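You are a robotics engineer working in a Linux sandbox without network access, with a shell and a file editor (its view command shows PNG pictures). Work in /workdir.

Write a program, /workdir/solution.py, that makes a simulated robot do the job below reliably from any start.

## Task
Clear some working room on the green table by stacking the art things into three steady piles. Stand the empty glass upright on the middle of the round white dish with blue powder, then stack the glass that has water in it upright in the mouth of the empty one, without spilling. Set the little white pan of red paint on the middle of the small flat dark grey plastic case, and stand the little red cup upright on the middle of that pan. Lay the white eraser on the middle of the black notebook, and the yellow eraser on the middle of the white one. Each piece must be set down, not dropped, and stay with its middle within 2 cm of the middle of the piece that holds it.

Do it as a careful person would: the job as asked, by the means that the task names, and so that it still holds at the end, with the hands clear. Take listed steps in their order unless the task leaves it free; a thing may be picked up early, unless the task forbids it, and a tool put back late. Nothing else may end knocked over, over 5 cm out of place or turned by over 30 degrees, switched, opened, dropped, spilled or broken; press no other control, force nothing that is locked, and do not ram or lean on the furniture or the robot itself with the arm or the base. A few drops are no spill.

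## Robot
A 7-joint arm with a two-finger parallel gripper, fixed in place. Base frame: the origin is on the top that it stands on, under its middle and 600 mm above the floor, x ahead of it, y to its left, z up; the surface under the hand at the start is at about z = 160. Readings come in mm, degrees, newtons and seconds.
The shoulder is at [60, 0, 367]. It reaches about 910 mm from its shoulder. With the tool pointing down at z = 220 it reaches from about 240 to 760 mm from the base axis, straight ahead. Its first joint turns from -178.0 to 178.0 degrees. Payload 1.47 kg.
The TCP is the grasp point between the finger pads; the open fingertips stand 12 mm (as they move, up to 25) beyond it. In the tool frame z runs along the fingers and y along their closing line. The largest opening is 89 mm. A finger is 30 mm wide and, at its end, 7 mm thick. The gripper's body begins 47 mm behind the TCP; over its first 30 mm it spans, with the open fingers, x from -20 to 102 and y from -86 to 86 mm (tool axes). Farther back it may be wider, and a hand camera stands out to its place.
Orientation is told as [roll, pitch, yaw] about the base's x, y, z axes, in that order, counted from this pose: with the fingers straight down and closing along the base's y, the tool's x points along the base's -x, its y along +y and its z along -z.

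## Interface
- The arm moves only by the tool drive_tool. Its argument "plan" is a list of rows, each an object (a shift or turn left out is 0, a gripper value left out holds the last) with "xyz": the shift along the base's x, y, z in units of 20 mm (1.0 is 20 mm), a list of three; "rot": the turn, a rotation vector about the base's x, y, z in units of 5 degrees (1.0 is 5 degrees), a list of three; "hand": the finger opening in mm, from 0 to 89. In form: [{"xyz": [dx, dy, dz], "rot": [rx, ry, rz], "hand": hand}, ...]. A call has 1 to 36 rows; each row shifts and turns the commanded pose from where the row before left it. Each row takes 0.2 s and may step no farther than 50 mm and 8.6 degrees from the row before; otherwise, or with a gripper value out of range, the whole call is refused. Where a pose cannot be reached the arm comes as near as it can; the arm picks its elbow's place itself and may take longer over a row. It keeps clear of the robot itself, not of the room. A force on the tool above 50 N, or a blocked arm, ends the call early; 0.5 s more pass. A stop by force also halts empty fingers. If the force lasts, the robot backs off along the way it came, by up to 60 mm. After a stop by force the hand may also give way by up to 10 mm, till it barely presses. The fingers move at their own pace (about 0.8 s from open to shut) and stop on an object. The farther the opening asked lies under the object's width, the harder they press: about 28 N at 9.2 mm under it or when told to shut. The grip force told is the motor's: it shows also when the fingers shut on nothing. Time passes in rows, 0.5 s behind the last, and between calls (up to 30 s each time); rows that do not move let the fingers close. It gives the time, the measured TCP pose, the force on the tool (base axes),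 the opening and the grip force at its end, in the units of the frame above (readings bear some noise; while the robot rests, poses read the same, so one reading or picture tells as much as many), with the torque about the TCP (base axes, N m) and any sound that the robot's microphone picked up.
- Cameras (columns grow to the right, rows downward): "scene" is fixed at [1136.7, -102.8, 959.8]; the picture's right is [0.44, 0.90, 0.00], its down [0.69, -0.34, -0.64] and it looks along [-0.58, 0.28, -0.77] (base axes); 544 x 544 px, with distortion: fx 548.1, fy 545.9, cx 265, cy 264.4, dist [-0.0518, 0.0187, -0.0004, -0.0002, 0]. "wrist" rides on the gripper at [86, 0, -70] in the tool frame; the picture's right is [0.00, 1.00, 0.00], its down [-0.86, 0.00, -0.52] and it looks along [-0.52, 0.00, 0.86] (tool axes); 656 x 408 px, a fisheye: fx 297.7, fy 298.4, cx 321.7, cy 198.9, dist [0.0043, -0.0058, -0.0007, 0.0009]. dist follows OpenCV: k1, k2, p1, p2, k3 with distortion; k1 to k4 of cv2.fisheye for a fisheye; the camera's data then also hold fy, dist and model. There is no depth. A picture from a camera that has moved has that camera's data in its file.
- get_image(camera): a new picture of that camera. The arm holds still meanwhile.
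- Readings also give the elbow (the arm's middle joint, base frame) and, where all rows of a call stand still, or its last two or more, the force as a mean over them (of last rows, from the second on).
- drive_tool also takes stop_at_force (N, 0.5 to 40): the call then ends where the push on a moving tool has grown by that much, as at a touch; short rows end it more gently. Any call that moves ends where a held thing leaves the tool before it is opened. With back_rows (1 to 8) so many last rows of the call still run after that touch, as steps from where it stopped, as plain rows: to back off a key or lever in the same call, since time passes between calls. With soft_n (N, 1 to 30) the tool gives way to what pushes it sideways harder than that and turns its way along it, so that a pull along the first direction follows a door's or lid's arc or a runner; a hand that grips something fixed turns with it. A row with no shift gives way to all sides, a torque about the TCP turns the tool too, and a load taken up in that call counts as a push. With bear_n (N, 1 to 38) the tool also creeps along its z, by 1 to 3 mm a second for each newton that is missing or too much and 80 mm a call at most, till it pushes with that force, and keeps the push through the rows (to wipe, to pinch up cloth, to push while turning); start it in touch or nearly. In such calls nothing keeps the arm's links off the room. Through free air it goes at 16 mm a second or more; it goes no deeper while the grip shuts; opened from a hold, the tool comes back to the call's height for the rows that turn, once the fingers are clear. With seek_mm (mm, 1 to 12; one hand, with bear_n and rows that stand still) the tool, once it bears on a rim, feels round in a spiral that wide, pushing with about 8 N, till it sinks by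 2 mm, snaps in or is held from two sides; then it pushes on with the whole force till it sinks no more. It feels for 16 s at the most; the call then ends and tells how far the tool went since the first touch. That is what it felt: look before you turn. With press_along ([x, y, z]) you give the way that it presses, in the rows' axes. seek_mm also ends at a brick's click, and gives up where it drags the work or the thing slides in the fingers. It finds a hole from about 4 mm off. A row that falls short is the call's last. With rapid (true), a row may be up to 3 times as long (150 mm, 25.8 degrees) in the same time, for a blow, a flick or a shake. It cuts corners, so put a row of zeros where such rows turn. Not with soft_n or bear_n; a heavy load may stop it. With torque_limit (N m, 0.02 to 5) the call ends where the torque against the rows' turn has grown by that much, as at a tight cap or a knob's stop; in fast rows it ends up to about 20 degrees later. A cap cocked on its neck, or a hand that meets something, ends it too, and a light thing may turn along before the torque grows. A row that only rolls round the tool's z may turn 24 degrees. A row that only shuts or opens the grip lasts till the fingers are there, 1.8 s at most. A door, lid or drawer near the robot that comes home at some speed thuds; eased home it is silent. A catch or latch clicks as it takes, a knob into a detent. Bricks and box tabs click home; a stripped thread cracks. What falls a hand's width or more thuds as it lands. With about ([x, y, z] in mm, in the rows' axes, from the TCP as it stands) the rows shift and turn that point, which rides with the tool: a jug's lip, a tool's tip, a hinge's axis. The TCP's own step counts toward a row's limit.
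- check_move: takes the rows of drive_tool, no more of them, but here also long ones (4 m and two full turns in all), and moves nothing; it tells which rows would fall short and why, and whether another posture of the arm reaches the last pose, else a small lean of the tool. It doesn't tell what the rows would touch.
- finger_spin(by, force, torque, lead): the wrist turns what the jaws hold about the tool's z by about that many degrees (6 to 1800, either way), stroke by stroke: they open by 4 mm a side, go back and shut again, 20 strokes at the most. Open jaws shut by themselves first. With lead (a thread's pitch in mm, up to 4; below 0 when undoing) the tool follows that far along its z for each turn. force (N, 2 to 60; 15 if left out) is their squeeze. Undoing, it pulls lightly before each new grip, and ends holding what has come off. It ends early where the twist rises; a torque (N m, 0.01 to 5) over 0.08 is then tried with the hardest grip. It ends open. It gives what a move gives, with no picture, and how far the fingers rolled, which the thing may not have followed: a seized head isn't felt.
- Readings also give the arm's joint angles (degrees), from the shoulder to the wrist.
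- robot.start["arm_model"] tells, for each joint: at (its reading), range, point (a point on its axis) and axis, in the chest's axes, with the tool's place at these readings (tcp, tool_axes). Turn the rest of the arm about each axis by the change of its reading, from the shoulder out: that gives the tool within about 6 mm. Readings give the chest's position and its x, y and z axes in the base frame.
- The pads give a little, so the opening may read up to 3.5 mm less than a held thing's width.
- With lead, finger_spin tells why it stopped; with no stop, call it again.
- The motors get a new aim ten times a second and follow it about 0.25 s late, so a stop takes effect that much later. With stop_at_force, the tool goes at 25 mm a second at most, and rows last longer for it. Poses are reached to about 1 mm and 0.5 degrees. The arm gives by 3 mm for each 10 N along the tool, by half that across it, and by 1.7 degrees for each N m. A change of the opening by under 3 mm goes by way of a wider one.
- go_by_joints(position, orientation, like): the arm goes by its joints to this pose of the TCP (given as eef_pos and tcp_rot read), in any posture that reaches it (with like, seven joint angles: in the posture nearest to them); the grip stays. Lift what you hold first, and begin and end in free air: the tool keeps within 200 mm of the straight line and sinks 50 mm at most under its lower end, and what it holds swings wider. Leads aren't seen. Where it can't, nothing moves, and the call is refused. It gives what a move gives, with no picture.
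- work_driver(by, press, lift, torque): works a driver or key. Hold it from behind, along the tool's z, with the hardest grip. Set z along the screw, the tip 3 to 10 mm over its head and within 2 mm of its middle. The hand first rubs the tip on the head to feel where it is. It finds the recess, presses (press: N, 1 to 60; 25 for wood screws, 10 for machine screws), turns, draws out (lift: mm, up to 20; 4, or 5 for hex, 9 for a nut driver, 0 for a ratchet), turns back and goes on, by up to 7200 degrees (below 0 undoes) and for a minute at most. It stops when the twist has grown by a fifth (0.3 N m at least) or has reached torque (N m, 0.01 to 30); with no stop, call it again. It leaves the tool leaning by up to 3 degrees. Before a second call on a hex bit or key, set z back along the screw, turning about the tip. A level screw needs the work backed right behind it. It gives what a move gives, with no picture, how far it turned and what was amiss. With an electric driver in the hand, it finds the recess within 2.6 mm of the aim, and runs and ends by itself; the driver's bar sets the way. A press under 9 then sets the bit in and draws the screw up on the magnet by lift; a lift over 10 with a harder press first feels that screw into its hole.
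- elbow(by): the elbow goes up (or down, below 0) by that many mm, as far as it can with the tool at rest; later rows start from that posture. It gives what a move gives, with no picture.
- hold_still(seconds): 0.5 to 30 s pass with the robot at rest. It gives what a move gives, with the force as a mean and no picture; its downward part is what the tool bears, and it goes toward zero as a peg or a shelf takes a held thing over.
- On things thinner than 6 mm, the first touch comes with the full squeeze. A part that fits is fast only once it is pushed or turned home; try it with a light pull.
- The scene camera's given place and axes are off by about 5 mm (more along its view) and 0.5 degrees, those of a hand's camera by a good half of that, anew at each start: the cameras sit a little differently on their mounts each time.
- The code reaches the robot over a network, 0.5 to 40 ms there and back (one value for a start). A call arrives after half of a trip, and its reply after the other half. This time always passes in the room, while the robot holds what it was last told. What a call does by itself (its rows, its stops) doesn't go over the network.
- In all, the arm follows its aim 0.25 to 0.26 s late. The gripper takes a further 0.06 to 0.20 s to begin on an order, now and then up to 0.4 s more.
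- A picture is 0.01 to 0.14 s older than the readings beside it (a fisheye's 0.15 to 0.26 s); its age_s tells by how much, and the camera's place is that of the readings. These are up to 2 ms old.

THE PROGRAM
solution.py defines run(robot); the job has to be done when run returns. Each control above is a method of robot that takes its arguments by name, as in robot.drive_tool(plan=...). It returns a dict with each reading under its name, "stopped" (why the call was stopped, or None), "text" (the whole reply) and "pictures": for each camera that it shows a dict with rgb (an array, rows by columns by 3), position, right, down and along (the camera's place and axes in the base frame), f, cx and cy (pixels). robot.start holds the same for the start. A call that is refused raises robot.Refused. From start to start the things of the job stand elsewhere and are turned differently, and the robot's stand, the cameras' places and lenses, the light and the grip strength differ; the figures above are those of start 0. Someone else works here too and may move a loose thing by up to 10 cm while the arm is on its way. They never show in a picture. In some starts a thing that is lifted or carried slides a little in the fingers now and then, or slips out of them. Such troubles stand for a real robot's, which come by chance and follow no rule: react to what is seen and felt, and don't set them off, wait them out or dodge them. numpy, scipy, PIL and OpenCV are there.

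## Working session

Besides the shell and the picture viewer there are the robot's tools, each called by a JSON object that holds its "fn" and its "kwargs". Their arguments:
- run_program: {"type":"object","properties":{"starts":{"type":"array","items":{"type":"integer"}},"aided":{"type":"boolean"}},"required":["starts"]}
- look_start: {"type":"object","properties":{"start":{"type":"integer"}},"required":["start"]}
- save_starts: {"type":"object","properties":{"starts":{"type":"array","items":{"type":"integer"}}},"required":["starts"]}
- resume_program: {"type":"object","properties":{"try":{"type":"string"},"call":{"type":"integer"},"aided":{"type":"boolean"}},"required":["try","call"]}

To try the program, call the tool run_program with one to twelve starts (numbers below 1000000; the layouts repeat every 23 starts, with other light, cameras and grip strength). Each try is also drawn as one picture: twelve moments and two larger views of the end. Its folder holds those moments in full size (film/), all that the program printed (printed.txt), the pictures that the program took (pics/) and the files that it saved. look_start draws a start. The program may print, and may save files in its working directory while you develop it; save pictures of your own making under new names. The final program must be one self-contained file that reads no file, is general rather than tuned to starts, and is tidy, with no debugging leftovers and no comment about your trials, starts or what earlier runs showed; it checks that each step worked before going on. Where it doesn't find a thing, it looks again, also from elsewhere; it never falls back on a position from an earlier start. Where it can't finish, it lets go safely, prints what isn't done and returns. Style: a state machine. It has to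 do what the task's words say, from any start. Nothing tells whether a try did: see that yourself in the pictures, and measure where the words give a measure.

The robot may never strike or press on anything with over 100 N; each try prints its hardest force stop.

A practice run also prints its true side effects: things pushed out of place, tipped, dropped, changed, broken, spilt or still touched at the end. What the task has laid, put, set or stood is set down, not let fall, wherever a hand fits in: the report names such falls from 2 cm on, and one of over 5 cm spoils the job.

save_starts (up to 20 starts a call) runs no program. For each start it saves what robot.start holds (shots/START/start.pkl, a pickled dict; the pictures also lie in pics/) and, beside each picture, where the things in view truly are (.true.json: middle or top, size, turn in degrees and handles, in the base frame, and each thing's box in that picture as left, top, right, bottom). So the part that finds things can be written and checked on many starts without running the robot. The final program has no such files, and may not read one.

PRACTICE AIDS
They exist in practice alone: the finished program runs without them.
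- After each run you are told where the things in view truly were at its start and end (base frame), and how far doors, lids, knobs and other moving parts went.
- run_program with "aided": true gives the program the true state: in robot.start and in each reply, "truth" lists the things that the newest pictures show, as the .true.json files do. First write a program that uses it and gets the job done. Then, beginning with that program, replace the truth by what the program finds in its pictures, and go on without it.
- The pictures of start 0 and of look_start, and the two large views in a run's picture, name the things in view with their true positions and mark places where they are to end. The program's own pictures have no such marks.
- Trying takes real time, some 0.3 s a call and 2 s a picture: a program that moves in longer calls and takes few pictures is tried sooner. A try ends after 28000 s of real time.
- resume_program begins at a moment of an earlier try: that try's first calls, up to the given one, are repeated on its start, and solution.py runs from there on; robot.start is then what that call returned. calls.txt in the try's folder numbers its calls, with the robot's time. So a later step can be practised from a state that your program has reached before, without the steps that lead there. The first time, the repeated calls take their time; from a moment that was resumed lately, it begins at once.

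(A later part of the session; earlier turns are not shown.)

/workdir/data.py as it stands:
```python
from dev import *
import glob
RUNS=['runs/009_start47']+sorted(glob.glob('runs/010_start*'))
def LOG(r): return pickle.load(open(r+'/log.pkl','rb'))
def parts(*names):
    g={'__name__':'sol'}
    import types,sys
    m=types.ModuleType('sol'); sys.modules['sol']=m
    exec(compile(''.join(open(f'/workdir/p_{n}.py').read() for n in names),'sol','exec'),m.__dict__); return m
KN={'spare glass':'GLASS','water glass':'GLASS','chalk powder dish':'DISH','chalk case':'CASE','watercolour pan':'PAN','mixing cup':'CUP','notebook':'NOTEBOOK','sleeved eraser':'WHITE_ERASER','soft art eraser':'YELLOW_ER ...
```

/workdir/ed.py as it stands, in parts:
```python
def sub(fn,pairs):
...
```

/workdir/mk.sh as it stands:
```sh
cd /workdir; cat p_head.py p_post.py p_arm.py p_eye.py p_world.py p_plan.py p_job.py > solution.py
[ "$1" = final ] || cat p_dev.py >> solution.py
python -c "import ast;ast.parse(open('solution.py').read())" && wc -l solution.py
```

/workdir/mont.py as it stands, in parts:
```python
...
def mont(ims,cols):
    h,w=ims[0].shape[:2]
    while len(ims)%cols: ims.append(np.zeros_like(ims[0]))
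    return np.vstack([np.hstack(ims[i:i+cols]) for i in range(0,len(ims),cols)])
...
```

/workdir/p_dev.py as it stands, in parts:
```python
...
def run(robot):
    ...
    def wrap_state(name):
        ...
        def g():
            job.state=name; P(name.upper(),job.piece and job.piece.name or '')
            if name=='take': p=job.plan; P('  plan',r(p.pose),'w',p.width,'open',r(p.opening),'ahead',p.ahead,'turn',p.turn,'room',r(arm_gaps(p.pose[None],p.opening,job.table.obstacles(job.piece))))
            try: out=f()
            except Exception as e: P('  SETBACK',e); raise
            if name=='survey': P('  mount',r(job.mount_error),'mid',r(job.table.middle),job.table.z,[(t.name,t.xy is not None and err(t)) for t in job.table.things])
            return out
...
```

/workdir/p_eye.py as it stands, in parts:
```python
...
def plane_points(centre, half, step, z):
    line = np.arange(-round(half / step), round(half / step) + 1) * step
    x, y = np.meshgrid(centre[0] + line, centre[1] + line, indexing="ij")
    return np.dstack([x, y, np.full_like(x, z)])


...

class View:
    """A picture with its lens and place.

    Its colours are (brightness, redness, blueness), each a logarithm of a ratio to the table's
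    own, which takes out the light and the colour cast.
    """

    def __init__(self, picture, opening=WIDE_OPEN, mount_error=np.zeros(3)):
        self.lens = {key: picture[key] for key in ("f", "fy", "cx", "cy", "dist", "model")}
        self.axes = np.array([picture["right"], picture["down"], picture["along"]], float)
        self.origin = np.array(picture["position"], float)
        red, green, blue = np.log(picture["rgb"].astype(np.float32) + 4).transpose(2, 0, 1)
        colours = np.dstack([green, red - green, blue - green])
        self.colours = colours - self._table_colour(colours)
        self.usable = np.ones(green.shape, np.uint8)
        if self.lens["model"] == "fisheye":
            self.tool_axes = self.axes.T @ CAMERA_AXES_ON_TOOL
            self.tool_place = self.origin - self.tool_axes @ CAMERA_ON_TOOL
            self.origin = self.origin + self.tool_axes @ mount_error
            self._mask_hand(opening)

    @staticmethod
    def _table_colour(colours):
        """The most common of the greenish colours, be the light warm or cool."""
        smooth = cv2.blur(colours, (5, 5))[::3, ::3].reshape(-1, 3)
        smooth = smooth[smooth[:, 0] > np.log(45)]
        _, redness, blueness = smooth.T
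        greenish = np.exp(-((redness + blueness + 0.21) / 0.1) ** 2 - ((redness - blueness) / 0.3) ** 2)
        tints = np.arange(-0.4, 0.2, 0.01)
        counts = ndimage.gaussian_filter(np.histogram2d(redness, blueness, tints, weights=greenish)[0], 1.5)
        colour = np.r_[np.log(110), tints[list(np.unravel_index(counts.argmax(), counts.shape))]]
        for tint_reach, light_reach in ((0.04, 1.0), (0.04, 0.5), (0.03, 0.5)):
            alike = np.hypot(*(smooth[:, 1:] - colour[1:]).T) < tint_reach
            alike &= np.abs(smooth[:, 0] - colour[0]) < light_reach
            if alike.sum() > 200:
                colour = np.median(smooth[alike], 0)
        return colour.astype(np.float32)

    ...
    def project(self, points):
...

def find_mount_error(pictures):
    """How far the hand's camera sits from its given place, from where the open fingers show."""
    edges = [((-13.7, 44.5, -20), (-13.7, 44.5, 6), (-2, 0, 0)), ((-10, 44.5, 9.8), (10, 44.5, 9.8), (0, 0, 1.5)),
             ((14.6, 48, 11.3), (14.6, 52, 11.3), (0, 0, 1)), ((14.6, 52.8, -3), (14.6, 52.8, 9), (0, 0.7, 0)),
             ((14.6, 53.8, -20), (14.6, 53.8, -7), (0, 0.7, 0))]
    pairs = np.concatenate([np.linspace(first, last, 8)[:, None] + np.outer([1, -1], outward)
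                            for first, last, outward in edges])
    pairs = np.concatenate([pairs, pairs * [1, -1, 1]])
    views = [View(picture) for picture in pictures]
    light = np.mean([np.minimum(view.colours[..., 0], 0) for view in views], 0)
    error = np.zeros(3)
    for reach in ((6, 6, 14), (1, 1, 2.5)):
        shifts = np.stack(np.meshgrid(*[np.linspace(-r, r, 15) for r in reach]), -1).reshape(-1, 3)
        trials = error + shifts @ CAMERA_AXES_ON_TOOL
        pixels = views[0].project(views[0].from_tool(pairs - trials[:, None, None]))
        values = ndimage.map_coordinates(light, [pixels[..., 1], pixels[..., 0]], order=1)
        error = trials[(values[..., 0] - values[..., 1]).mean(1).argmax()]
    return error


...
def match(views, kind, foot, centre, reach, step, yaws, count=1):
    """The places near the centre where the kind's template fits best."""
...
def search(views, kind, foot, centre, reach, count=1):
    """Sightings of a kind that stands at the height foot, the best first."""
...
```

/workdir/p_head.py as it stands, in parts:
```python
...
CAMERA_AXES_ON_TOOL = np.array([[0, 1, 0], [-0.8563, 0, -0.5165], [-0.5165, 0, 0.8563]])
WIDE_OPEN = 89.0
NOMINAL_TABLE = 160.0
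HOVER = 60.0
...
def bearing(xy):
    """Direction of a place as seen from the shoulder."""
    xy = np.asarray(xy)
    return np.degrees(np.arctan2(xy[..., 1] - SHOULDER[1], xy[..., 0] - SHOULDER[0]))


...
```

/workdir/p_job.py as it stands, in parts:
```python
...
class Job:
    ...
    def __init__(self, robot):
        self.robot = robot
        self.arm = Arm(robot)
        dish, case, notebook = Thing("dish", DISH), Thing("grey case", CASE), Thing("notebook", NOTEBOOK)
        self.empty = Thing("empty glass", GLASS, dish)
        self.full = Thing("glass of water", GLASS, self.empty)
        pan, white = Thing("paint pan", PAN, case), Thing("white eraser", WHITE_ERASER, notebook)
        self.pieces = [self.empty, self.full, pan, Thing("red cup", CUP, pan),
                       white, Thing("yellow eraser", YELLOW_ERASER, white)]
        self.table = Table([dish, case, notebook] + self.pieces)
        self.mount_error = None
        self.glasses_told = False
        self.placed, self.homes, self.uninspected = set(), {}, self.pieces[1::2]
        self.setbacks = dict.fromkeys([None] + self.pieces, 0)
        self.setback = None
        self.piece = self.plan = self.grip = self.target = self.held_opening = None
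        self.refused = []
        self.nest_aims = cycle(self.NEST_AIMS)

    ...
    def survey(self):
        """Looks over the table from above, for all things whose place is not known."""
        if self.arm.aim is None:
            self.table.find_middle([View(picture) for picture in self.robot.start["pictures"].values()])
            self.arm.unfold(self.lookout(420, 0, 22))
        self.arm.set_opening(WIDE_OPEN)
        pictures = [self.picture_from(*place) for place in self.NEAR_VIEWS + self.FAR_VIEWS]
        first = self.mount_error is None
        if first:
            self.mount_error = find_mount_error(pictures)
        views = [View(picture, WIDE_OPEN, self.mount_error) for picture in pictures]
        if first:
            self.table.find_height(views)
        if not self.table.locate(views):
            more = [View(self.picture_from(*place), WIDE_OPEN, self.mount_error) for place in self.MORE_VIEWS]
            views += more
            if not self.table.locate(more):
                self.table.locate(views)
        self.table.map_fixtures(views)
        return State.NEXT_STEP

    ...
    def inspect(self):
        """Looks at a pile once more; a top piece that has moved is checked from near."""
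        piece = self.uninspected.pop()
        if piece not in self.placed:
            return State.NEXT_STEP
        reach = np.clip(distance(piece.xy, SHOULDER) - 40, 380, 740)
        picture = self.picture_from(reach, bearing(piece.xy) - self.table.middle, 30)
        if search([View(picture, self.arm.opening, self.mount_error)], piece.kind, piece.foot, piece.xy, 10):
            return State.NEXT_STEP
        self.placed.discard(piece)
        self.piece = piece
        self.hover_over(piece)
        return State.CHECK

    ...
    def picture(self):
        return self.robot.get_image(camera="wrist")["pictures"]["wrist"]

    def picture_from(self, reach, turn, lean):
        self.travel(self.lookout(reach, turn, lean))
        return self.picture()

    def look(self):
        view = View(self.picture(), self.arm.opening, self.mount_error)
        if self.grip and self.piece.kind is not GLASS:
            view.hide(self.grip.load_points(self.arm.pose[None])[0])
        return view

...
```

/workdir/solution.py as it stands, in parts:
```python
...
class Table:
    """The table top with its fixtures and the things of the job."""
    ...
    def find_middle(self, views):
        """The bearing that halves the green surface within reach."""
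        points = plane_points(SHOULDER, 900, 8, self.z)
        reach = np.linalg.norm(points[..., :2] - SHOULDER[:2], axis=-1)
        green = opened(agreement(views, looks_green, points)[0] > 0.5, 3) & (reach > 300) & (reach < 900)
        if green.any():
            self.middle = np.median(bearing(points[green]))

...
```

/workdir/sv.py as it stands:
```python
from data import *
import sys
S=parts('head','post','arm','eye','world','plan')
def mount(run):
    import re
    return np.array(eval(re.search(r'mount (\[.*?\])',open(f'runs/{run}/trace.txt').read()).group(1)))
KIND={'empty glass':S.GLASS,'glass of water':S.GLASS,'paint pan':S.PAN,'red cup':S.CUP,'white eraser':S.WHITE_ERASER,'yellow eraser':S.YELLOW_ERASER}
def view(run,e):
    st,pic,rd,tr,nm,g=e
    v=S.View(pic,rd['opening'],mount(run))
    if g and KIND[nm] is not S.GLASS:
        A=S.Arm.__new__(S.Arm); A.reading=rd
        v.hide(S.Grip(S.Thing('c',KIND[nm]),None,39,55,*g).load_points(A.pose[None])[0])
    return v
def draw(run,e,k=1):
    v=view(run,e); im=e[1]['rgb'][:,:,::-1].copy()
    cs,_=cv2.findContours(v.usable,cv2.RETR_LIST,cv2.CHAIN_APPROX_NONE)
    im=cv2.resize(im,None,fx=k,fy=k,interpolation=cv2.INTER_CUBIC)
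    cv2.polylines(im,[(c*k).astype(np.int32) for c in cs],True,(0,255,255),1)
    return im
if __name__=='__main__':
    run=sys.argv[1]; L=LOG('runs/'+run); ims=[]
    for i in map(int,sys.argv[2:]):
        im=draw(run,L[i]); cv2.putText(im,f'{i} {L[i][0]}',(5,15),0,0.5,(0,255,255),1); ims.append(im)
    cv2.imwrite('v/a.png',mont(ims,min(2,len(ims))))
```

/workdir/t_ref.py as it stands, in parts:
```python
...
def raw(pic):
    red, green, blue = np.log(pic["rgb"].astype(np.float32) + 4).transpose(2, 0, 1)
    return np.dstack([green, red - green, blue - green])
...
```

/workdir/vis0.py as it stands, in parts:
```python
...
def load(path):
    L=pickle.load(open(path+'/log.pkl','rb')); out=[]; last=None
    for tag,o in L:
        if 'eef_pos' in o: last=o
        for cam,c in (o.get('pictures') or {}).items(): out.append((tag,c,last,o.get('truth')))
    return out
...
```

```bash
cd /workdir && cat > t_ref3.py <<'E'
from t_ref import *
from scipy import ndimage
def est(colours,wrist,w_warm=0.15,w_green=0.1,rel=0.0):
    c=cv2.blur(colours,(5,5))
    if wrist:
        _,r,b=np.median(c[-12:,250:400].reshape(-1,3),0); warmth=r-b-0.085; g=(1-rel)*-0.21+rel*(r+b-0.16); w=w_warm
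    else:
        warmth=0; g=-0.21; w=0.3; h=len(c)//4; c=c[h:-h,h:-h]
    smooth=c[::3,::3].reshape(-1,3)
    smooth = smooth[smooth[:, 0] > np.log(45)]
    _, redness, blueness = smooth.T
    greenish = np.exp(-((redness + blueness - g) / w_green) ** 2 - ((redness - blueness-warmth) / w) ** 2)
    tints = np.arange(-0.6, 0.3, 0.01)
    counts = ndimage.gaussian_filter(np.histogram2d(redness, blueness, tints, weights=greenish)[0], 1.5)
    colour = np.r_[np.log(110), tints[list(np.unravel_index(counts.argmax(), counts.shape))]]
    for tint_reach, light_reach in ((0.04, 1.0), (0.04, 0.5), (0.03, 0.5)):
        alike = np.hypot(*(smooth[:, 1:] - colour[1:]).T) < tint_reach
        alike &= np.abs(smooth[:, 0] - colour[0]) < light_reach
        if alike.sum() > 200:
            colour = np.median(smooth[alike], 0)
    return colour
if __name__=='__main__':
    R=np.load('v/ref2.npy'); runs=pickle.load(open('v/runs.pkl','rb'))
    D=R[:,8:11]-R[:,5:8]; ok=np.array(['299' not in runs[int(k)] for k in R[:,0]])
    for nm,x in (('warm',D[ok,1]-D[ok,2]),('green',D[ok,1]+D[ok,2]),('absgreen',R[ok,9]+R[ok,10])):
        print(nm,x.mean(),x.std(),np.percentile(x,[0,0.5,2,50,98,99.5,100]))
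    for r in R[~ok]: print(r)
    ref=np.load('v/ref.npy'); bad={}
    casts=[(0,0),(0.12,-0.12),(-0.12,0.12),(-0.2,0.1),(0.1,-0.2),(-0.1,0),(0,0.08)]
    for r in ref:
        st=pickle.load(open(f'shots/{int(r[0])}/start.pkl','rb'))
        for cam,t in (('wrist',r[1:4]),('scene',r[7:10])):
            c=raw(st['pictures'][cam])
            for ca in casts:
                cc=c+np.float32([0,*ca])
                for nm,e in (('old',S.View._table_colour(cc)),('new',est(cc,cam=='wrist')),('rel',est(cc,cam=='wrist',rel=0.5)),('rel1',est(cc,cam=='wrist',rel=1))):
                    if np.hypot(*(e[1:]-ca-t[1:]))>0.05: bad.setdefault((cam,nm,ca),[]).append(int(r[0]))
    for k in sorted(bad): print(k,len(bad[k]),bad[k][:12])
E
OMP_NUM_THREADS=1 timeout 560 python t_ref3.py
```

```text
warm -0.08472083461360722 0.046362411053767545 [-0.607 -0.216 -0.192 -0.076 -0.011 -0.001  0.366]
green -0.15260636273886788 0.040629663330241914 [-0.24  -0.23  -0.196 -0.166 -0.008  0.001  0.086]
absgreen -0.19460971480982797 0.02643767175389494 [-0.251 -0.249 -0.244 -0.194 -0.147 -0.144 -0.142]
[ 62.      0.      4.739  -0.357   0.025   5.069  -0.203   0.046   4.704  -0.009  -0.199 -81.004]
[ 62.      1.      4.53   -0.366   0.026   5.004  -0.234   0.077   4.86   -0.221   0.046 -80.645]
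[ 62.      2.      4.495  -0.364   0.028   4.855  -0.238   0.072   4.773  -0.22    0.04  -80.823]
[ 62.      3.      4.714  -0.361   0.033   5.105  -0.232   0.072   5.035  -0.221   0.046 -90.   ]
[ 62.      4.      4.638  -0.363   0.028   5.248  -0.232   0.075   4.75   -0.012  -0.203 -90.   ]
[ 62.      5.      4.559  -0.363   0.03    5.037  -0.225   0.062   4.586  -0.012  -0.199 -90.   ]
[ 62.      6.      4.506  -0.37    0.028   5.24   -0.227   0.08    4.615  -0.016  -0.199 -81.455]
[ 62.      7.      4.627  -0.362   0.029   5.276  -0.232   0.077   5.08   -0.222   0.048 -81.115]
[ 62.      8.      4.471  -0.369   0.027   5.007  -0.233   0.073   4.874  -0.222   0.046 -87.193]
[ 62.      9.      4.518  -0.367   0.027   5.05   -0.228   0.068   4.536  -0.011  -0.204 -86.968]
[ 62.     10.      4.595  -0.351   0.031   4.971  -0.214   0.055   4.561  -0.014  -0.198 -86.968]
[ 62.     11.      4.664  -0.361   0.025   5.131  -0.226   0.07    4.626  -0.009  -0.201 -80.716]
('scene', 'new', (-0.2, 0.1)) 99 [1, 2, 3, 4, 5, 6, 9, 10, 13, 14, 15, 17]
('scene', 'new', (-0.1, 0)) 54 [1, 6, 13, 14, 15, 17, 18, 19, 24, 27, 30, 31]
('scene', 'new', (0.1, -0.2)) 7 [30, 200, 243, 278, 295, 314, 318]
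('scene', 'old', (-0.2, 0.1)) 157 [0, 1, 2, 3, 4, 5, 6, 7, 8, 9, 10, 11]
('scene', 'old', (-0.1, 0)) 132 [0, 1, 2, 3, 4, 5, 6, 7, 9, 10, 13, 14]
('scene', 'old', (0.1, -0.2)) 37 [6, 10, 13, 15, 17, 18, 19, 27, 28, 30, 31, 38]
('scene', 'rel', (-0.2, 0.1)) 99 [1, 2, 3, 4, 5, 6, 9, 10, 13, 14, 15, 17]
('scene', 'rel', (-0.1, 0)) 54 [1, 6, 13, 14, 15, 17, 18, 19, 24, 27, 30, 31]
('scene', 'rel', (0.1, -0.2)) 7 [30, 200, 243, 278, 295, 314, 318]
('scene', 'rel1', (-0.2, 0.1)) 99 [1, 2, 3, 4, 5, 6, 9, 10, 13, 14, 15, 17]
('scene', 'rel1', (-0.1, 0)) 54 [1, 6, 13, 14, 15, 17, 18, 19, 24, 27, 30, 31]
('scene', 'rel1', (0.1, -0.2)) 7 [30, 200, 243, 278, 295, 314, 318]
('wrist', 'new', (-0.2, 0.1)) 107 [0, 2, 3, 5, 6, 7, 8, 9, 10, 11, 13, 14]
('wrist', 'new', (-0.12, 0.12)) 6 [11, 263, 277, 280, 283, 299]
('wrist', 'new', (-0.1, 0)) 107 [0, 2, 3, 5, 6, 7, 8, 9, 10, 11, 13, 14]
('wrist', 'new', (0, 0)) 6 [11, 263, 277, 280, 283, 299]
('wrist', 'new', (0, 0.08)) 4 [11, 263, 280, 283]
('wrist', 'new', (0.1, -0.2)) 107 [0, 2, 3, 5, 6, 7, 8, 9, 10, 11, 13, 14]
('wrist', 'new', (0.12, -0.12)) 6 [11, 263, 277, 280, 283, 299]
('wrist', 'old', (-0.2, 0.1)) 157 [0, 1, 2, 3, 4, 5, 6, 7, 8, 9, 10, 11]
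('wrist', 'old', (-0.12, 0.12)) 9 [11, 18, 263, 277, 280, 282, 283, 299, 314]
('wrist', 'old', (-0.1, 0)) 136 [0, 1, 2, 3, 5, 6, 7, 8, 9, 10, 11, 13]
('wrist', 'old', (0, 0)) 7 [11, 263, 277, 280, 283, 299, 314]
('wrist', 'old', (0, 0.08)) 5 [11, 263, 280, 283, 299]
('wrist', 'old', (0.1, -0.2)) 78 [0, 2, 3, 5, 6, 8, 9, 10, 11, 13, 14, 17]
('wrist', 'old', (0.12, -0.12)) 5 [11, 263, 280, 283, 299]
('wrist', 'rel', (-0.2, 0.1)) 16 [11, 14, 17, 20, 28, 29, 238, 263, 277, 280, 283, 295]
('wrist', 'rel', (-0.12, 0.12)) 4 [11, 263, 280, 283]
('wrist', 'rel', (-0.1, 0)) 16 [11, 14, 17, 20, 28, 29, 238, 263, 277, 280, 283, 295]
('wrist', 'rel', (0, 0)) 4 [11, 263, 280, 283]
('wrist', 'rel', (0, 0.08)) 4 [11, 263, 280, 283]
('wrist', 'rel', (0.1, -0.2)) 16 [11, 14, 17, 20, 28, 29, 238, 263, 277, 280, 283, 295]
('wrist', 'rel', (0.12, -0.12)) 4 [11, 263, 280, 283]
('wrist', 'rel1', (-0.2, 0.1)) 4 [11, 263, 280, 283]
('wrist', 'rel1', (-0.12, 0.12)) 4 [11, 263, 280, 283]
('wrist', 'rel1', (-0.1, 0)) 4 [11, 263, 280, 283]
('wrist', 'rel1', (0, 0)) 4 [11, 263, 280, 283]
('wrist', 'rel1', (0, 0.08)) 4 [11, 263, 280, 283]
('wrist', 'rel1', (0.1, -0.2)) 4 [11, 263, 280, 283]
('wrist', 'rel1', (0.12, -0.12)) 4 [11, 263, 280, 283]
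```

```bash
cd /workdir && cat > t_ref4.py <<'E'
from t_ref3 import *
R=np.load('v/ref2.npy'); runs=pickle.load(open('v/runs.pkl','rb'))
n=0
for run in runs[5:]:
    L=LOG(run); out=[];old=[]
    for i,e in enumerate(L):
        pic=e[1]
        if not isinstance(pic,dict) or pic.get('model')!='fisheye': continue
        c=raw(pic); out.append(np.r_[i,est(c,True,rel=1),S.View._table_colour(c)])
    if not out: continue
    out=np.array(out); med=np.median(out[:,2:4],0); n+=len(out)
    for o in out:
        if np.hypot(*(o[2:4]-med))>0.03 or ('299' not in run and abs(o[1]-o[4])>0.08): print(run,o,med,flush=True)
print(n)
E
OMP_NUM_THREADS=1 timeout 560 python t_ref4.py | tail -40
```

```text
runs/017_start118 [ 6.     4.197 -0.354  0.068  4.838 -0.11  -0.08 ] [-0.109 -0.082]
runs/017_start118 [11.     4.259 -0.35   0.067  4.907 -0.11  -0.079] [-0.109 -0.082]
runs/017_start118 [27.     4.959  0.221 -0.313  4.81  -0.108 -0.085] [-0.109 -0.082]
runs/020_start165 [ 6.     4.7   -0.47   0.08   4.724 -0.184 -0.061] [-0.183 -0.063]
runs/020_start165 [11.     4.7   -0.47   0.08   4.698 -0.184 -0.061] [-0.183 -0.063]
runs/027_start164 [ 6.     3.876 -0.275 -0.028  4.604 -0.016 -0.17 ] [-0.015 -0.174]
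runs/027_start164 [11.     3.89  -0.274 -0.027  4.611 -0.016 -0.17 ] [-0.015 -0.174]
runs/027_start164 [27.     4.703  0.307 -0.389  4.556 -0.013 -0.175] [-0.015 -0.174]
runs/027_start164 [28.     4.748  0.309 -0.395  4.569 -0.014 -0.175] [-0.015 -0.174]
2024
```

```bash
cd /workdir && python - <<'E'
import cv2,numpy as np
from data import mont
ims=[cv2.resize(cv2.imread(f'shots/{s}/pics/000_{c}.png'),(400,300) ) for s in (11,263,280,299) for c in ('wrist','scene')]
cv2.imwrite('v/a.png',mont(ims,4))
E
```

```text
(no output)
```

View /workdir/v/a.png

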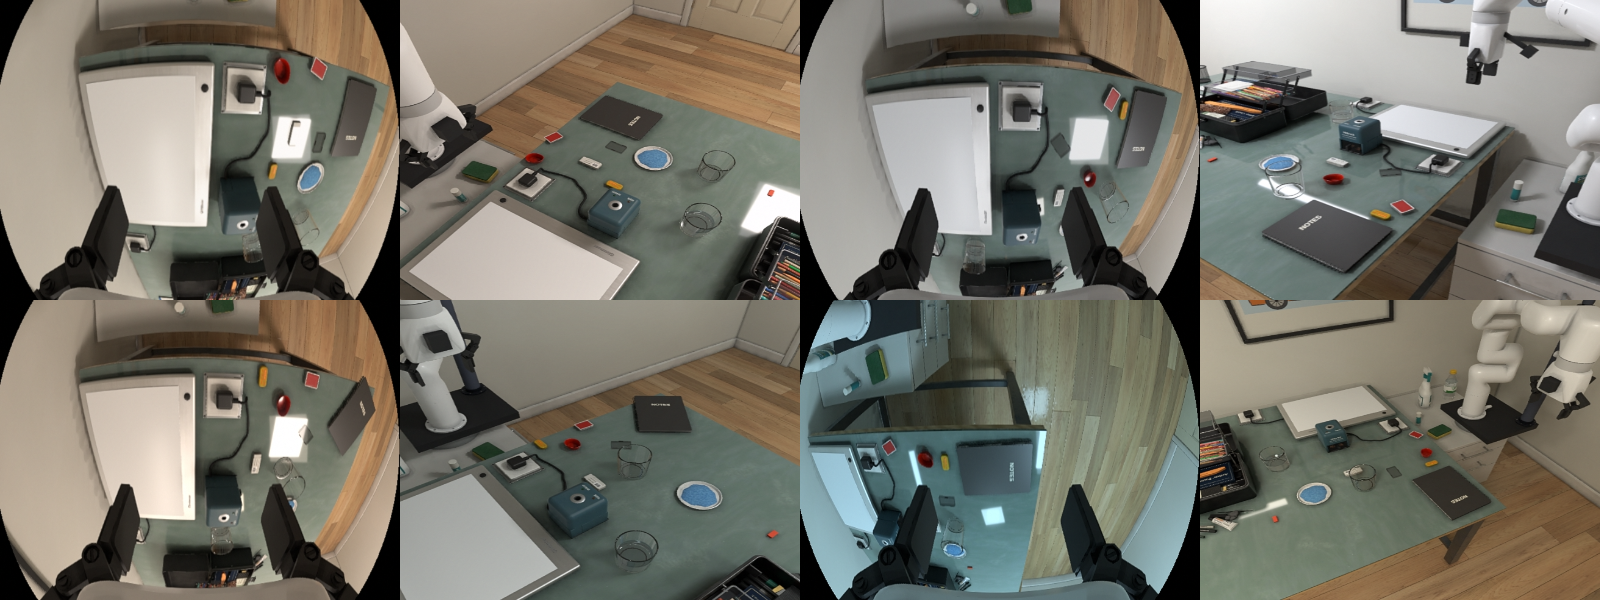

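```bash
cd /workdir && cat > t_ref5.py <<'E'
from t_ref import *
from scipy import ndimage
def mode(c,expected,wg,ww):
    smooth=c[::3,::3].reshape(-1,3)
    smooth = smooth[smooth[:, 0] > np.log(45)]
    redness, blueness = (smooth[:,1:]-expected).T
    greenish = np.exp(-((redness + blueness) / wg) ** 2 - ((redness - blueness) / ww) ** 2)
    tints = np.arange(-0.6, 0.6, 0.01)
    counts = ndimage.gaussian_filter(np.histogram2d(redness, blueness, tints, weights=greenish)[0], 1.5)
    return expected+tints[list(np.unravel_index(counts.argmax(), counts.shape))]+0.005
ref=np.load('v/ref.npy'); bad={}
casts=[(0,0),(0.12,-0.12),(-0.12,0.12),(-0.25,0.12),(0.1,-0.2),(0.2,0),(0,0.12)]
for r in ref:
    st=pickle.load(open(f'shots/{int(r[0])}/start.pkl','rb')); pic=st['pictures']['scene']
    c=cv2.blur(raw(pic),(5,5)); t=r[8:10]
    v=S.View(pic)
    P=S.plane_points((600,0),250,4,160.); px=v.project(P).astype(np.float32)
    g=cv2.remap(c,px,None,cv2.INTER_NEAREST)
    P=S.plane_points((700,0),200,3,160.); px=v.project(P).astype(np.float32)
    g2=cv2.remap(c,px,None,cv2.INTER_NEAREST)
    for ca in casts:
        h=len(c)//4;k=len(c)//3
        for nm,cc in (('half',c[h:-h,h:-h]),('third',c[k:-k,k:-k]),('geo',g),('geo2',g2)):
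            cc=cc+np.float32([0,*ca])
            for wg,ww in ((0.1,0.3),(0.2,0.6),(9,9)):
                e=mode(cc,np.array([-0.1,-0.1]),wg,ww)
                bad.setdefault((nm,wg),[0]*len(casts))[casts.index(ca)]+=int(np.hypot(*(e-ca-t))>0.05)
for k in sorted(bad): print(k,bad[k])
E
OMP_NUM_THREADS=1 timeout 560 python t_ref5.py
```

```text
('geo', 0.1) [0, 0, 0, 159, 47, 24, 0]
('geo', 0.2) [0, 0, 0, 129, 58, 0, 0]
('geo', 9) [72, 72, 72, 73, 72, 72, 72]
('geo2', 0.1) [0, 0, 0, 150, 29, 36, 0]
('geo2', 0.2) [0, 0, 0, 74, 15, 0, 0]
('geo2', 9) [6, 6, 6, 6, 6, 6, 6]
('half', 0.1) [0, 0, 0, 157, 13, 13, 0]
('half', 0.2) [0, 0, 1, 65, 9, 0, 0]
('half', 9) [14, 14, 14, 14, 14, 14, 14]
('third', 0.1) [0, 0, 0, 138, 6, 12, 0]
('third', 0.2) [0, 0, 0, 26, 1, 0, 0]
('third', 9) [0, 0, 0, 0, 0, 0, 0]
```

```bash
cd /workdir && cp solution.py v/before_tint.py && cat ed.py && python - <<'E'
from ed import sub
sub('p_eye.py',[
('''class View:
    """A picture with its lens and place.
''','''def log_colours(picture):
    red, green, blue = np.log(picture["rgb"].astype(np.float32) + 4).transpose(2, 0, 1)
    return np.dstack([green, red - green, blue - green])


def find_table_tint(picture):
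    """The table's redness and blueness under a camera's colour cast, from a picture of the whole table.

    It is the most common tint in the middle of the scene camera's picture.  The hand's camera sees much
    floor too; there it is the most common of those that are greener than the hand's white body.
    """
    colours = cv2.blur(log_colours(picture), (5, 5))
    rows, columns = (slice(size // 3, -size // 3) for size in colours.shape[:2])
    if picture["model"] == "fisheye":
        white = np.median(colours[-12:, columns], (0, 1))
        redness, blueness = np.moveaxis(colours[..., 1:] - white[1:] - TABLE_AGAINST_WHITE, -1, 0)
        weights = np.exp(-((redness + blueness) / 0.1) ** 2 - ((redness - blueness) / 0.15) ** 2)
    else:
        weights = np.zeros(colours.shape[:2])
        weights[rows, columns] = 1
    light, redness, blueness = colours.reshape(-1, 3).T
    tints = np.arange(-0.8, 0.6, 0.01)
    counts = np.histogram2d(redness, blueness, tints, weights=weights.ravel() * (light > np.log(45)))[0]
    return tints[list(np.unravel_index(ndimage.gaussian_filter(counts, 1.5).argmax(), counts.shape))] + 0.005


class View:
    """A picture with its lens and place.
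'''),
('def __init__(self, picture, opening=WIDE_OPEN, mount_error=np.zeros(3)):','def __init__(self, picture, table_tint, opening=WIDE_OPEN, mount_error=np.zeros(3)):'),
('''        red, green, blue = np.log(picture["rgb"].astype(np.float32) + 4).transpose(2, 0, 1)
        colours = np.dstack([green, red - green, blue - green])
        self.colours = colours - self._table_colour(colours)
        self.usable = np.ones(green.shape, np.uint8)
''','''        colours = log_colours(picture)
        self.colours = colours - self._table_colour(colours, table_tint)
        self.usable = np.ones(colours.shape[:2], np.uint8)
'''),
('''    def _table_colour(colours):
        """The most common of the greenish colours, be the light warm or cool."""
        smooth = cv2.blur(colours, (5, 5))[::3, ::3].reshape(-1, 3)
        smooth = smooth[smooth[:, 0] > np.log(45)]
        _, redness, blueness = smooth.T
        greenish = np.exp(-((redness + blueness + 0.21) / 0.1) ** 2 - ((redness - blueness) / 0.3) ** 2)
        tints = np.arange(-0.4, 0.2, 0.01)
        counts = ndimage.gaussian_filter(np.histogram2d(redness, blueness, tints, weights=greenish)[0], 1.5)
        colour = np.r_[np.log(110), tints[list(np.unravel_index(counts.argmax(), counts.shape))]]
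''','''    def _table_colour(colours, tint):
        """The table's colour in this very picture, whose exposure is its own."""
        smooth = cv2.blur(colours, (5, 5))[::3, ::3].reshape(-1, 3)
        smooth = smooth[smooth[:, 0] > np.log(45)]
        colour = np.r_[np.log(110), tint]
'''),
('def find_mount_error(pictures):','def find_mount_error(pictures, table_tint):'),
('views = [View(picture) for picture in pictures]','views = [View(picture, table_tint) for picture in pictures]'),
])
sub('p_head.py',[('WIDE_OPEN = 89.0\n','TABLE_AGAINST_WHITE = np.array([-0.12, -0.035])\nWIDE_OPEN = 89.0\n')])
sub('p_job.py',[
('        self.mount_error = None\n','        self.table_tint = self.mount_error = None\n'),
('''            self.table.find_middle([View(picture) for picture in self.robot.start["pictures"].values()])
''','''            pictures = self.robot.start["pictures"].values()
            self.table.find_middle([View(picture, find_table_tint(picture)) for picture in pictures])
'''),
('''            self.mount_error = find_mount_error(pictures)
        views = [View(picture, WIDE_OPEN, self.mount_error) for picture in pictures]
''','''            self.table_tint = np.median([find_table_tint(picture) for picture in pictures], 0)
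            self.mount_error = find_mount_error(pictures, self.table_tint)
        views = [self.view(picture) for picture in pictures]
'''),
('more = [View(self.picture_from(*place), WIDE_OPEN, self.mount_error) for place in self.MORE_VIEWS]','more = [self.view(self.picture_from(*place)) for place in self.MORE_VIEWS]'),
('''        picture = self.picture_from(reach, bearing(piece.xy) - self.table.middle, 30)
        if search([View(picture, self.arm.opening, self.mount_error)], piece.kind, piece.foot, piece.xy, 10):
''','''        view = self.view(self.picture_from(reach, bearing(piece.xy) - self.table.middle, 30))
        if search([view], piece.kind, piece.foot, piece.xy, 10):
'''),
('''    def look(self):
        view = View(self.picture(), self.arm.opening, self.mount_error)
''','''    def view(self, picture):
        return View(picture, self.table_tint, self.arm.opening, self.mount_error)

    def look(self):
        view = self.view(self.picture())
'''),
])
sub('p_dev.py',[("P('  mount',r(job.mount_error),","P('  mount',r(job.mount_error),'tint',r(job.table_tint,3),")])
E
sh mk.sh; cat > t_ref6.py <<'E'
from data import *
import json
S=parts('head','post','arm','eye','world','plan')
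np.set_printoptions(precision=3,suppress=True,linewidth=170)
ref=np.load('v/ref.npy'); mids=[]
for r in ref:
    st=pickle.load(open(f'shots/{int(r[0])}/start.pkl','rb'))
    T=S.Table([]); V=[]
    for cam,t in (('wrist',r[2:4]),('scene',r[8:10])):
        pic=st['pictures'][cam]; e=S.find_table_tint(pic)
        if np.hypot(*(e-t))>0.03: print(r[0],cam,e,t)
        V.append(S.View(pic,e))
    T.find_middle(V); mids.append((int(r[0])%23,T.middle,r[0]))
mids=np.array(mids)
for l in range(23):
    m=mids[mids[:,0]==l]; print(l,np.round(m[:,1]))
E
OMP_NUM_THREADS=1 timeout 560 python t_ref6.py
```

```text
def sub(fn,pairs):
    s=open(fn).read()
    for a,b in pairs:
        if isinstance(a,tuple):
            i=s.index(a[0]); j=s.index(a[1],i) if a[1] else len(s); s=s[:i]+b+s[j:]
        else:
            assert s.count(a)==1,(fn,a,s.count(a)); s=s.replace(a,b)
    open(fn,'w').write(s)
1368 solution.py
11.0 wrist [-0.065 -0.115] [-0.008 -0.054]
230.0 wrist [-0.105 -0.035] [-0.062 -0.004]
244.0 wrist [-0.075 -0.095] [-0.042 -0.082]
263.0 wrist [-0.125 -0.045] [-0.049 -0.001]
280.0 wrist [-0.045 -0.135] [-0.    -0.013]
283.0 wrist [-0.095 -0.135] [-0.071 -0.047]
317.0 wrist [-0.065 -0.145] [-0.048 -0.11 ]
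0 [16. 14. 16. 14. 16. 22. 15.]
1 [19. 18. 25. 19. 20. 20. 20.]
2 [-26. -25. -27. -25. -27. -25. -26.]
3 [23. 20. 20. 23. 24. 22. 21. 21.]
4 [24. 21. 21. 19. 22. 19. 23.]
5 [20. 24. 22. 22. 20. 25. 21.]
6 [19. 23. 19. 23. 20. 19. 24.]
7 [18. 19. 18. 18. 17. 18. 17.]
8 [19. 20. 24. 22. 18. 22. 22.]
9 [21. 20. 22. 21. 23. 21. 20.]
10 [21. 18. 18. 19. 24. 20. 24.]
11 [20. 20. 23. 21. 21. 20. 20.]
12 [-26. -26. -25. -24. -26. -28. -27.]
13 [22. 20. 21. 20. 22. 20. 22.]
14 [22. 22. 22. 21. 23. 21. 24.]
15 [21. 24. 22. 19. 19. 22. 21.]
16 [21. 19. 21. 21. 19. 23. 23. 23.]
17 [17. 15. 15. 16. 14. 15. 14.]
18 [24. 25. 20. 19. 19. 21. 17.]
19 [25. 22. 22. 21. 21. 22. 21.]
20 [24. 24. 20. 21. 23. 21.]
21 [16. 21. 16. 16. 15. 16.]
22 [18. 19. 17. 18. 21. 18.]
```

{"fn": "run_program", "kwargs": {"starts": [299,164,266,276,204,285], "aided": true}}

```text
start 299: the program ran to its end; ended at 295 s after 125 calls; force stops 0; side effects: none; picture: runs/028_start299/film.png
truly, at the start (base frame, mm): spare glass middle [699.0, 276.0, 206.0], turned -2.0 degrees; chalk powder dish middle [855.0, 246.0, 165.0], turned -170.0 degrees; water glass middle [916.0, 50.0, 206.0], turned -99.0 degrees; watercolour pan middle [409.0, 100.0, 166.0], turned -66.0 degrees; chalk case middle [588.0, 264.0, 165.0], turned -91.0 degrees; mixing cup middle [440.0, 224.0, 170.0], turned -125.0 degrees; sleeved eraser middle [706.0, 200.0, 166.0], turned 180.0 degrees; notebook middle [475.0, 430.0, 167.0], turned 3.0 degrees; soft art eraser middle [453.0, 281.0, 166.0], turned 180.0 degrees
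truly, at the end (base frame, mm): spare glass middle [855.0, 245.0, 215.0], turned -8.0 degrees; chalk powder dish middle [855.0, 246.0, 165.0], turned -170.0 degrees; water glass middle [855.0, 245.0, 288.0], turned -85.0 degrees; watercolour pan middle [588.0, 262.0, 178.0], turned 90.0 degrees; chalk case middle [588.0, 264.0, 165.0], turned -91.0 degrees; mixing cup middle [587.0, 264.0, 193.0], turned -92.0 degrees; sleeved eraser middle [477.0, 431.0, 179.0], turned -87.0 degrees; notebook middle [475.0, 430.0, 167.0], turned 3.0 degrees; soft art eraser middle [476.0, 430.0, 191.0], turned -87.0 degrees; electric pencil sharpener plug middle [450.0, -5.0, 175.0], turned 180.0 degrees; electric pencil sharpener cord middle [545.0, 34.0, 168.0]; light box power button middle [445.0, -95.0, 182.0], slid to -0.0 (shut 0.0, open 2.0); electric pencil sharpener middle [700.0, 5.0, 216.0], turned 180.0 degrees; chalk case lid middle [588.0, 264.0, 171.0], turned to -0.0 degrees (shut 0.0, open 140.0); shavings drawer middle [700.0, 27.0, 186.0], turned 180.0 degrees
truly, parts that move: light box power button slides from 0 (shut) to 2 (open) mm: -0 at the start, -0 to -0 on the way, -0 at the end; chalk case lid turns from 0 (shut) to 140 (open) degrees: -0 at the start, -0 to -0 on the way, -0 at the end
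All three piles stand.
pics 32 real 559 cpu 65

start 164: the program ran to its end; ended at 306 s after 127 calls; force stops 0; side effects: none; picture: runs/028_start164/film.png
truly, at the start (base frame, mm): spare glass middle [806.0, 337.0, 206.0], turned 32.0 degrees; chalk powder dish middle [728.0, 202.0, 165.0], turned -115.0 degrees; water glass middle [853.0, 45.0, 206.0], turned -147.0 degrees; watercolour pan middle [421.0, 175.0, 166.0], turned -66.0 degrees; chalk case middle [580.0, 281.0, 165.0], turned 105.0 degrees; mixing cup middle [446.0, 276.0, 170.0], turned 56.0 degrees; sleeved eraser middle [574.0, 159.0, 166.0], turned 180.0 degrees; notebook middle [494.0, 460.0, 167.0], turned -28.0 degrees; soft art eraser middle [421.0, 109.0, 166.0], turned 180.0 degrees; chalk case lid middle [580.0, 281.0, 171.0], turned to -0.0 degrees (shut 0.0, open 140.0)
truly, at the end (base frame, mm): spare glass middle [729.0, 204.0, 215.0], turned 4.0 degrees; chalk powder dish middle [728.0, 202.0, 165.0], turned -115.0 degrees; water glass middle [729.0, 204.0, 288.0], turned -133.0 degrees; watercolour pan middle [579.0, 280.0, 178.0], turned -75.0 degrees; chalk case middle [580.0, 281.0, 165.0], turned 105.0 degrees; mixing cup middle [579.0, 279.0, 193.0], turned 104.0 degrees; sleeved eraser middle [496.0, 460.0, 179.0], turned 64.0 degrees; notebook middle [494.0, 460.0, 167.0], turned -28.0 degrees; soft art eraser middle [499.0, 461.0, 191.0], turned -135.0 degrees; electric pencil sharpener plug middle [450.0, 45.0, 175.0], turned 180.0 degrees; electric pencil sharpener cord middle [545.0, 84.0, 168.0]; light box power button middle [445.0, -45.0, 182.0], slid to -0.0 (shut 0.0, open 2.0); chalk case lid middle [580.0, 281.0, 171.0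], turned to -0.0 degrees (shut 0.0, open 140.0); electric pencil sharpener middle [700.0, 55.0, 216.0], turned 180.0 degrees; shavings drawer middle [700.0, 77.0, 186.0], turned 180.0 degrees
truly, parts that move: chalk case lid turns from 0 (shut) to 140 (open) degrees: -0 at the start, -0 to -0 on the way, -0 at the end; light box power button slides from 0 (shut) to 2 (open) mm: -0 at the start, -0 to -0 on the way, -0 at the end
All three piles stand.
pics 32 real 603 cpu 75

start 266: the program ran to its end; ended at 321 s after 129 calls; force stops 0; side effects: none; picture: runs/028_start266/film.png
truly, at the start (base frame, mm): spare glass middle [695.0, 353.0, 206.0], turned 16.0 degrees; chalk powder dish middle [839.0, 232.0, 165.0], turned -68.0 degrees; water glass middle [936.0, -85.0, 206.0], turned 135.0 degrees; watercolour pan middle [399.0, 122.0, 166.0], turned -86.0 degrees; chalk case middle [543.0, 317.0, 165.0], turned -40.0 degrees; mixing cup middle [727.0, 253.0, 170.0], turned -178.0 degrees; sleeved eraser middle [624.0, 176.0, 166.0], turned 180.0 degrees; notebook middle [517.0, 488.0, 167.0], turned -87.0 degrees; soft art eraser middle [430.0, 228.0, 166.0], turned 180.0 degrees; chalk case lid middle [543.0, 317.0, 171.0], turned to -0.0 degrees (shut 0.0, open 140.0); electric pencil sharpener plug middle [450.0, 45.0, 175.0], turned 180.0 degrees; electric pencil sharpener cord middle [545.0, 84.0, 168.0]
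truly, at the end (base frame, mm): spare glass middle [840.0, 231.0, 215.0], turned 3.0 degrees; chalk powder dish middle [839.0, 232.0, 165.0], turned -68.0 degrees; water glass middle [840.0, 231.0, 288.0], turned 157.0 degrees; watercolour pan middle [544.0, 317.0, 178.0], turned 141.0 degrees; chalk case middle [543.0, 317.0, 165.0], turned -40.0 degrees; mixing cup middle [546.0, 316.0, 193.0], turned -28.0 degrees; sleeved eraser middle [518.0, 486.0, 179.0], turned -177.0 degrees; notebook middle [517.0, 488.0, 167.0], turned -87.0 degrees; soft art eraser middle [516.0, 485.0, 191.0], turned -177.0 degrees; electric pencil sharpener plug middle [450.0, 45.0, 175.0], turned 180.0 degrees; electric pencil sharpener cord middle [545.0, 84.0, 168.0]; chalk case lid middle [543.0, 317.0, 171.0], turned to -0.0 degrees (shut 0.0, open 140.0); light box power button middle [445.0, -45.0, 182.0], slid to -0.0 (shut 0.0, open 2.0); electric pencil sharpener middle [700.0, 55.0, 216.0], turned 180.0 degrees; shavings drawer middle [700.0, 77.0, 186.0], turned 180.0 degrees
truly, parts that move: chalk case lid turns from 0 (shut) to 140 (open) degrees: -0 at the start, -0 to -0 on the way, -0 at the end; light box power button slides from 0 (shut) to 2 (open) mm: -0 at the start, -0 to -0 on the way, -0 at the end
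All three piles stand.
pics 32 real 620 cpu 72

start 276: the program ran to its end; ended at 297 s after 126 calls; force stops 0; side effects: none; picture: runs/028_start276/film.png
truly, at the start (base frame, mm): spare glass middle [699.0, 276.0, 206.0], turned -2.0 degrees; chalk powder dish middle [855.0, 246.0, 165.0], turned -170.0 degrees; water glass middle [916.0, 50.0, 206.0], turned -99.0 degrees; watercolour pan middle [409.0, 100.0, 166.0], turned -66.0 degrees; chalk case middle [588.0, 264.0, 165.0], turned -91.0 degrees; mixing cup middle [440.0, 224.0, 170.0], turned -125.0 degrees; sleeved eraser middle [706.0, 200.0, 166.0], turned 180.0 degrees; notebook middle [475.0, 430.0, 167.0], turned 3.0 degrees; soft art eraser middle [453.0, 281.0, 166.0], turned 180.0 degrees; chalk case lid middle [588.0, 264.0, 171.0], turned to -0.0 degrees (shut 0.0, open 140.0); electric pencil sharpener plug middle [450.0, -5.0, 175.0], turned 180.0 degrees; electric pencil sharpener cord middle [545.0, 34.0, 168.0]
truly, at the end (base frame, mm): spare glass middle [855.0, 244.0, 215.0], turned -8.0 degrees; chalk powder dish middle [855.0, 246.0, 165.0], turned -170.0 degrees; water glass middle [855.0, 244.0, 289.0], turned -86.0 degrees; watercolour pan middle [589.0, 264.0, 178.0], turned 87.0 degrees; chalk case middle [588.0, 264.0, 165.0], turned -91.0 degrees; mixing cup middle [590.0, 268.0, 193.0], turned -95.0 degrees; sleeved eraser middle [478.0, 430.0, 179.0], turned -87.0 degrees; notebook middle [475.0, 430.0, 167.0], turned 3.0 degrees; soft art eraser middle [478.0, 431.0, 191.0], turned -87.0 degrees; electric pencil sharpener plug middle [450.0, -5.0, 175.0], turned 180.0 degrees; electric pencil sharpener cord middle [545.0, 34.0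, 168.0]; chalk case lid middle [588.0, 264.0, 171.0], turned to -0.0 degrees (shut 0.0, open 140.0); electric pencil sharpener middle [700.0, 5.0, 216.0], turned 180.0 degrees; light box power button middle [445.0, -95.0, 182.0], slid to -0.0 (shut 0.0, open 2.0); shavings drawer middle [700.0, 27.0, 186.0], turned 180.0 degrees
truly, parts that move: chalk case lid turns from 0 (shut) to 140 (open) degrees: -0 at the start, -0 to -0 on the way, -0 at the end; light box power button slides from 0 (shut) to 2 (open) mm: -0 at the start, -0 to -0 on the way, -0 at the end
All three piles stand.
pics 32 real 536 cpu 67

start 204: the program ran to its end; ended at 304 s after 127 calls; force stops 0; side effects: none; picture: runs/028_start204/film.png
truly, at the start (base frame, mm): spare glass middle [680.0, 360.0, 206.0], turned -180.0 degrees; chalk powder dish middle [819.0, 274.0, 165.0], turned -123.0 degrees; water glass middle [913.0, -42.0, 206.0], turned 111.0 degrees; watercolour pan middle [607.0, 268.0, 166.0], turned -150.0 degrees; chalk case middle [540.0, 300.0, 165.0], turned -180.0 degrees; mixing cup middle [530.0, 173.0, 170.0], turned -21.0 degrees; sleeved eraser middle [754.0, 149.0, 166.0], turned -180.0 degrees; notebook middle [555.0, 528.0, 167.0], turned 179.0 degrees; soft art eraser middle [388.0, 121.0, 166.0], turned -180.0 degrees; chalk case lid middle [540.0, 300.0, 171.0], turned to -0.0 degrees (shut 0.0, open 140.0); electric pencil sharpener plug middle [450.0, 45.0, 175.0], turned -180.0 degrees; electric pencil sharpener cord middle [545.0, 84.0, 168.0]; light box power button middle [445.0, -45.0, 182.0], slid to -0.0 (shut 0.0, open 2.0)
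truly, at the end (base frame, mm): spare glass middle [819.0, 275.0, 215.0], turned 169.0 degrees; chalk powder dish middle [819.0, 274.0, 165.0], turned -123.0 degrees; water glass middle [819.0, 275.0, 288.0], turned 134.0 degrees; watercolour pan middle [541.0, 301.0, 178.0], turned 180.0 degrees; chalk case middle [540.0, 300.0, 165.0], turned 180.0 degrees; mixing cup middle [543.0, 302.0, 193.0], turned 0.0 degrees; sleeved eraser middle [553.0, 530.0, 179.0], turned -106.0 degrees; notebook middle [555.0, 528.0, 167.0], turned 179.0 degrees; soft art eraser middle [554.0, 531.0, 191.0], turned -105.0 degrees; electric pencil sharpener plug middle [450.0, 45.0, 175.0], turned -180.0 degrees; electric pencil sharpener cord middle [545.0, 84.0, 168.0]; chalk case lid middle [540.0, 300.0, 171.0], turned to -0.0 degrees (shut 0.0, open 140.0); light box power button middle [445.0, -45.0, 182.0], slid to -0.0 (shut 0.0, open 2.0); electric pencil sharpener middle [700.0, 55.0, 216.0], turned -180.0 degrees; shavings drawer middle [700.0, 78.0, 186.0], turned 180.0 degrees
truly, parts that move: chalk case lid turns from 0 (shut) to 140 (open) degrees: -0 at the start, -0 to -0 on the way, -0 at the end; light box power button slides from 0 (shut) to 2 (open) mm: -0 at the start, -0 to -0 on the way, -0 at the end
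All three piles stand.
pics 32 real 563 cpu 76

start 285: the program ran to its end; ended at 291 s after 125 calls; force stops 0; side effects: none; picture: runs/028_start285/film.png
truly, at the start (base frame, mm): spare glass middle [711.0, 324.0, 206.0], turned -53.0 degrees; chalk powder dish middle [845.0, 325.0, 165.0], turned 81.0 degrees; water glass middle [931.0, 136.0, 206.0], turned -179.0 degrees; watercolour pan middle [443.0, 187.0, 166.0], turned 121.0 degrees; chalk case middle [591.0, 324.0, 165.0], turned 159.0 degrees; mixing cup middle [390.0, 120.0, 170.0], turned 82.0 degrees; sleeved eraser middle [671.0, 212.0, 166.0], turned -180.0 degrees; notebook middle [446.0, 503.0, 167.0], turned -177.0 degrees; soft art eraser middle [393.0, 247.0, 166.0], turned -180.0 degrees; chalk case lid middle [591.0, 324.0, 171.0], turned to -0.0 degrees (shut 0.0, open 140.0)
truly, at the end (base frame, mm): spare glass middle [846.0, 326.0, 215.0], turned -56.0 degrees; chalk powder dish middle [845.0, 325.0, 165.0], turned 81.0 degrees; water glass middle [846.0, 326.0, 288.0], turned -165.0 degrees; watercolour pan middle [591.0, 323.0, 178.0], turned 159.0 degrees; chalk case middle [591.0, 324.0, 165.0], turned 159.0 degrees; mixing cup middle [593.0, 323.0, 193.0], turned -23.0 degrees; sleeved eraser middle [444.0, 502.0, 179.0], turned -88.0 degrees; notebook middle [446.0, 503.0, 167.0], turned -177.0 degrees; soft art eraser middle [446.0, 500.0, 191.0], turned -87.0 degrees; electric pencil sharpener plug middle [450.0, 45.0, 175.0], turned -180.0 degrees; electric pencil sharpener cord middle [545.0, 84.0, 168.0]; light box power button middle [445.0, -45.0, 182.0], slid to -0.0 (shut 0.0, open 2.0); electric pencil sharpener middle [700.0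, 55.0, 216.0], turned -180.0 degrees; chalk case lid middle [591.0, 324.0, 171.0], turned to -0.0 degrees (shut 0.0, open 140.0); shavings drawer middle [700.0, 78.0, 186.0], turned 180.0 degrees
truly, parts that move: chalk case lid turns from 0 (shut) to 140 (open) degrees: -0 at the start, -0 to -0 on the way, -0 at the end; light box power button slides from 0 (shut) to 2 (open) mm: -0 at the start, -0 to -0 on the way, -0 at the end
All three piles stand.
pics 32 real 565 cpu 67
```

```bash
cd /workdir && for r in runs/027_* runs/028_*; do echo "$r: tints $(grep '^  tint' $r/trace.txt | awk '{print $2}' | tr '\n' ' ') setbacks $(grep -c SETBACK $r/trace.txt) $(grep -o 'mid [-0-9.]*' $r/trace.txt|head -1)"; done; python - <<'E'
import glob,re,collections
d=collections.defaultdict(list)
for r in sorted(glob.glob('/workdir/runs/02[78]_*')):
    for l in open(r+'/trace.txt'):
        m=re.match(r'  sight (.*) (True|False) .*scores \[(.*)\]',l)
        if m: d[m.group(1)].append((max([float(x) for x in m.group(3).split(',') if x] or [0]),r[-8:]))
for k,v in d.items(): print(k,len(v),sorted(v)[:4])
E
```

```text
runs/027_start164: tints 0.043 -0.004  setbacks 0 mid 19.9
runs/027_start226: tints -0.002 0.034  setbacks 0 mid 21.9
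runs/027_start255: tints 0.03 -0.002  setbacks 0 mid -26.9
runs/027_start289: tints 0.064 -0.002  setbacks 0 mid 19.9
runs/027_start298: tints 0.035 -0.001  setbacks 0 mid 18.3
runs/027_start299: tints  setbacks 0 mid 16.5
runs/027_start315: tints 0.074 -0.002  setbacks 0 mid 23.2
runs/027_start318: tints 0.038 -0.004  setbacks 0 mid 21.2
runs/028_start164: tints 0.039 -0.004  setbacks 0 mid 19.9
runs/028_start204: tints 0.036 -0.004  setbacks 0 mid 24.0
runs/028_start266: tints 0.048 -0.002  setbacks 0 mid 22.5
runs/028_start276: tints 0.047 -0.004  setbacks 0 mid 21.6
runs/028_start285: tints 0.037 -0.005  setbacks 0 mid 20.6
runs/028_start299: tints 0.074 -0.004  setbacks 0 mid 14.9
glass of water 39 [(0.85, 'start164'), (0.85, 'start164'), (0.86, 'start164'), (0.87, 'start164')]
empty glass 52 [(0.3, 'start255'), (0.38, 'start315'), (0.64, 'start204'), (0.65, 'start285')]
dish 26 [(0.44, 'start164'), (0.44, 'start164'), (0.45, 'start226'), (0.46, 'start299')]
paint pan 39 [(0.62, 'start289'), (0.63, 'start164'), (0.63, 'start164'), (0.63, 'start226')]
grey case 13 [(0.77, 'start315'), (0.79, 'start255'), (0.87, 'start266'), (0.88, 'start204')]
red cup 26 [(0.67, 'start318'), (0.68, 'start226'), (0.69, 'start285'), (0.7, 'start298')]
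white eraser 39 [(0.59, 'start285'), (0.61, 'start285'), (0.65, 'start255'), (0.65, 'start255')]
notebook 26 [(0.74, 'start226'), (0.74, 'start285'), (0.74, 'start285'), (0.74, 'start318')]
yellow eraser 26 [(0.61, 'start226'), (0.61, 'start298'), (0.61, 'start315'), (0.61, 'start318')]
```

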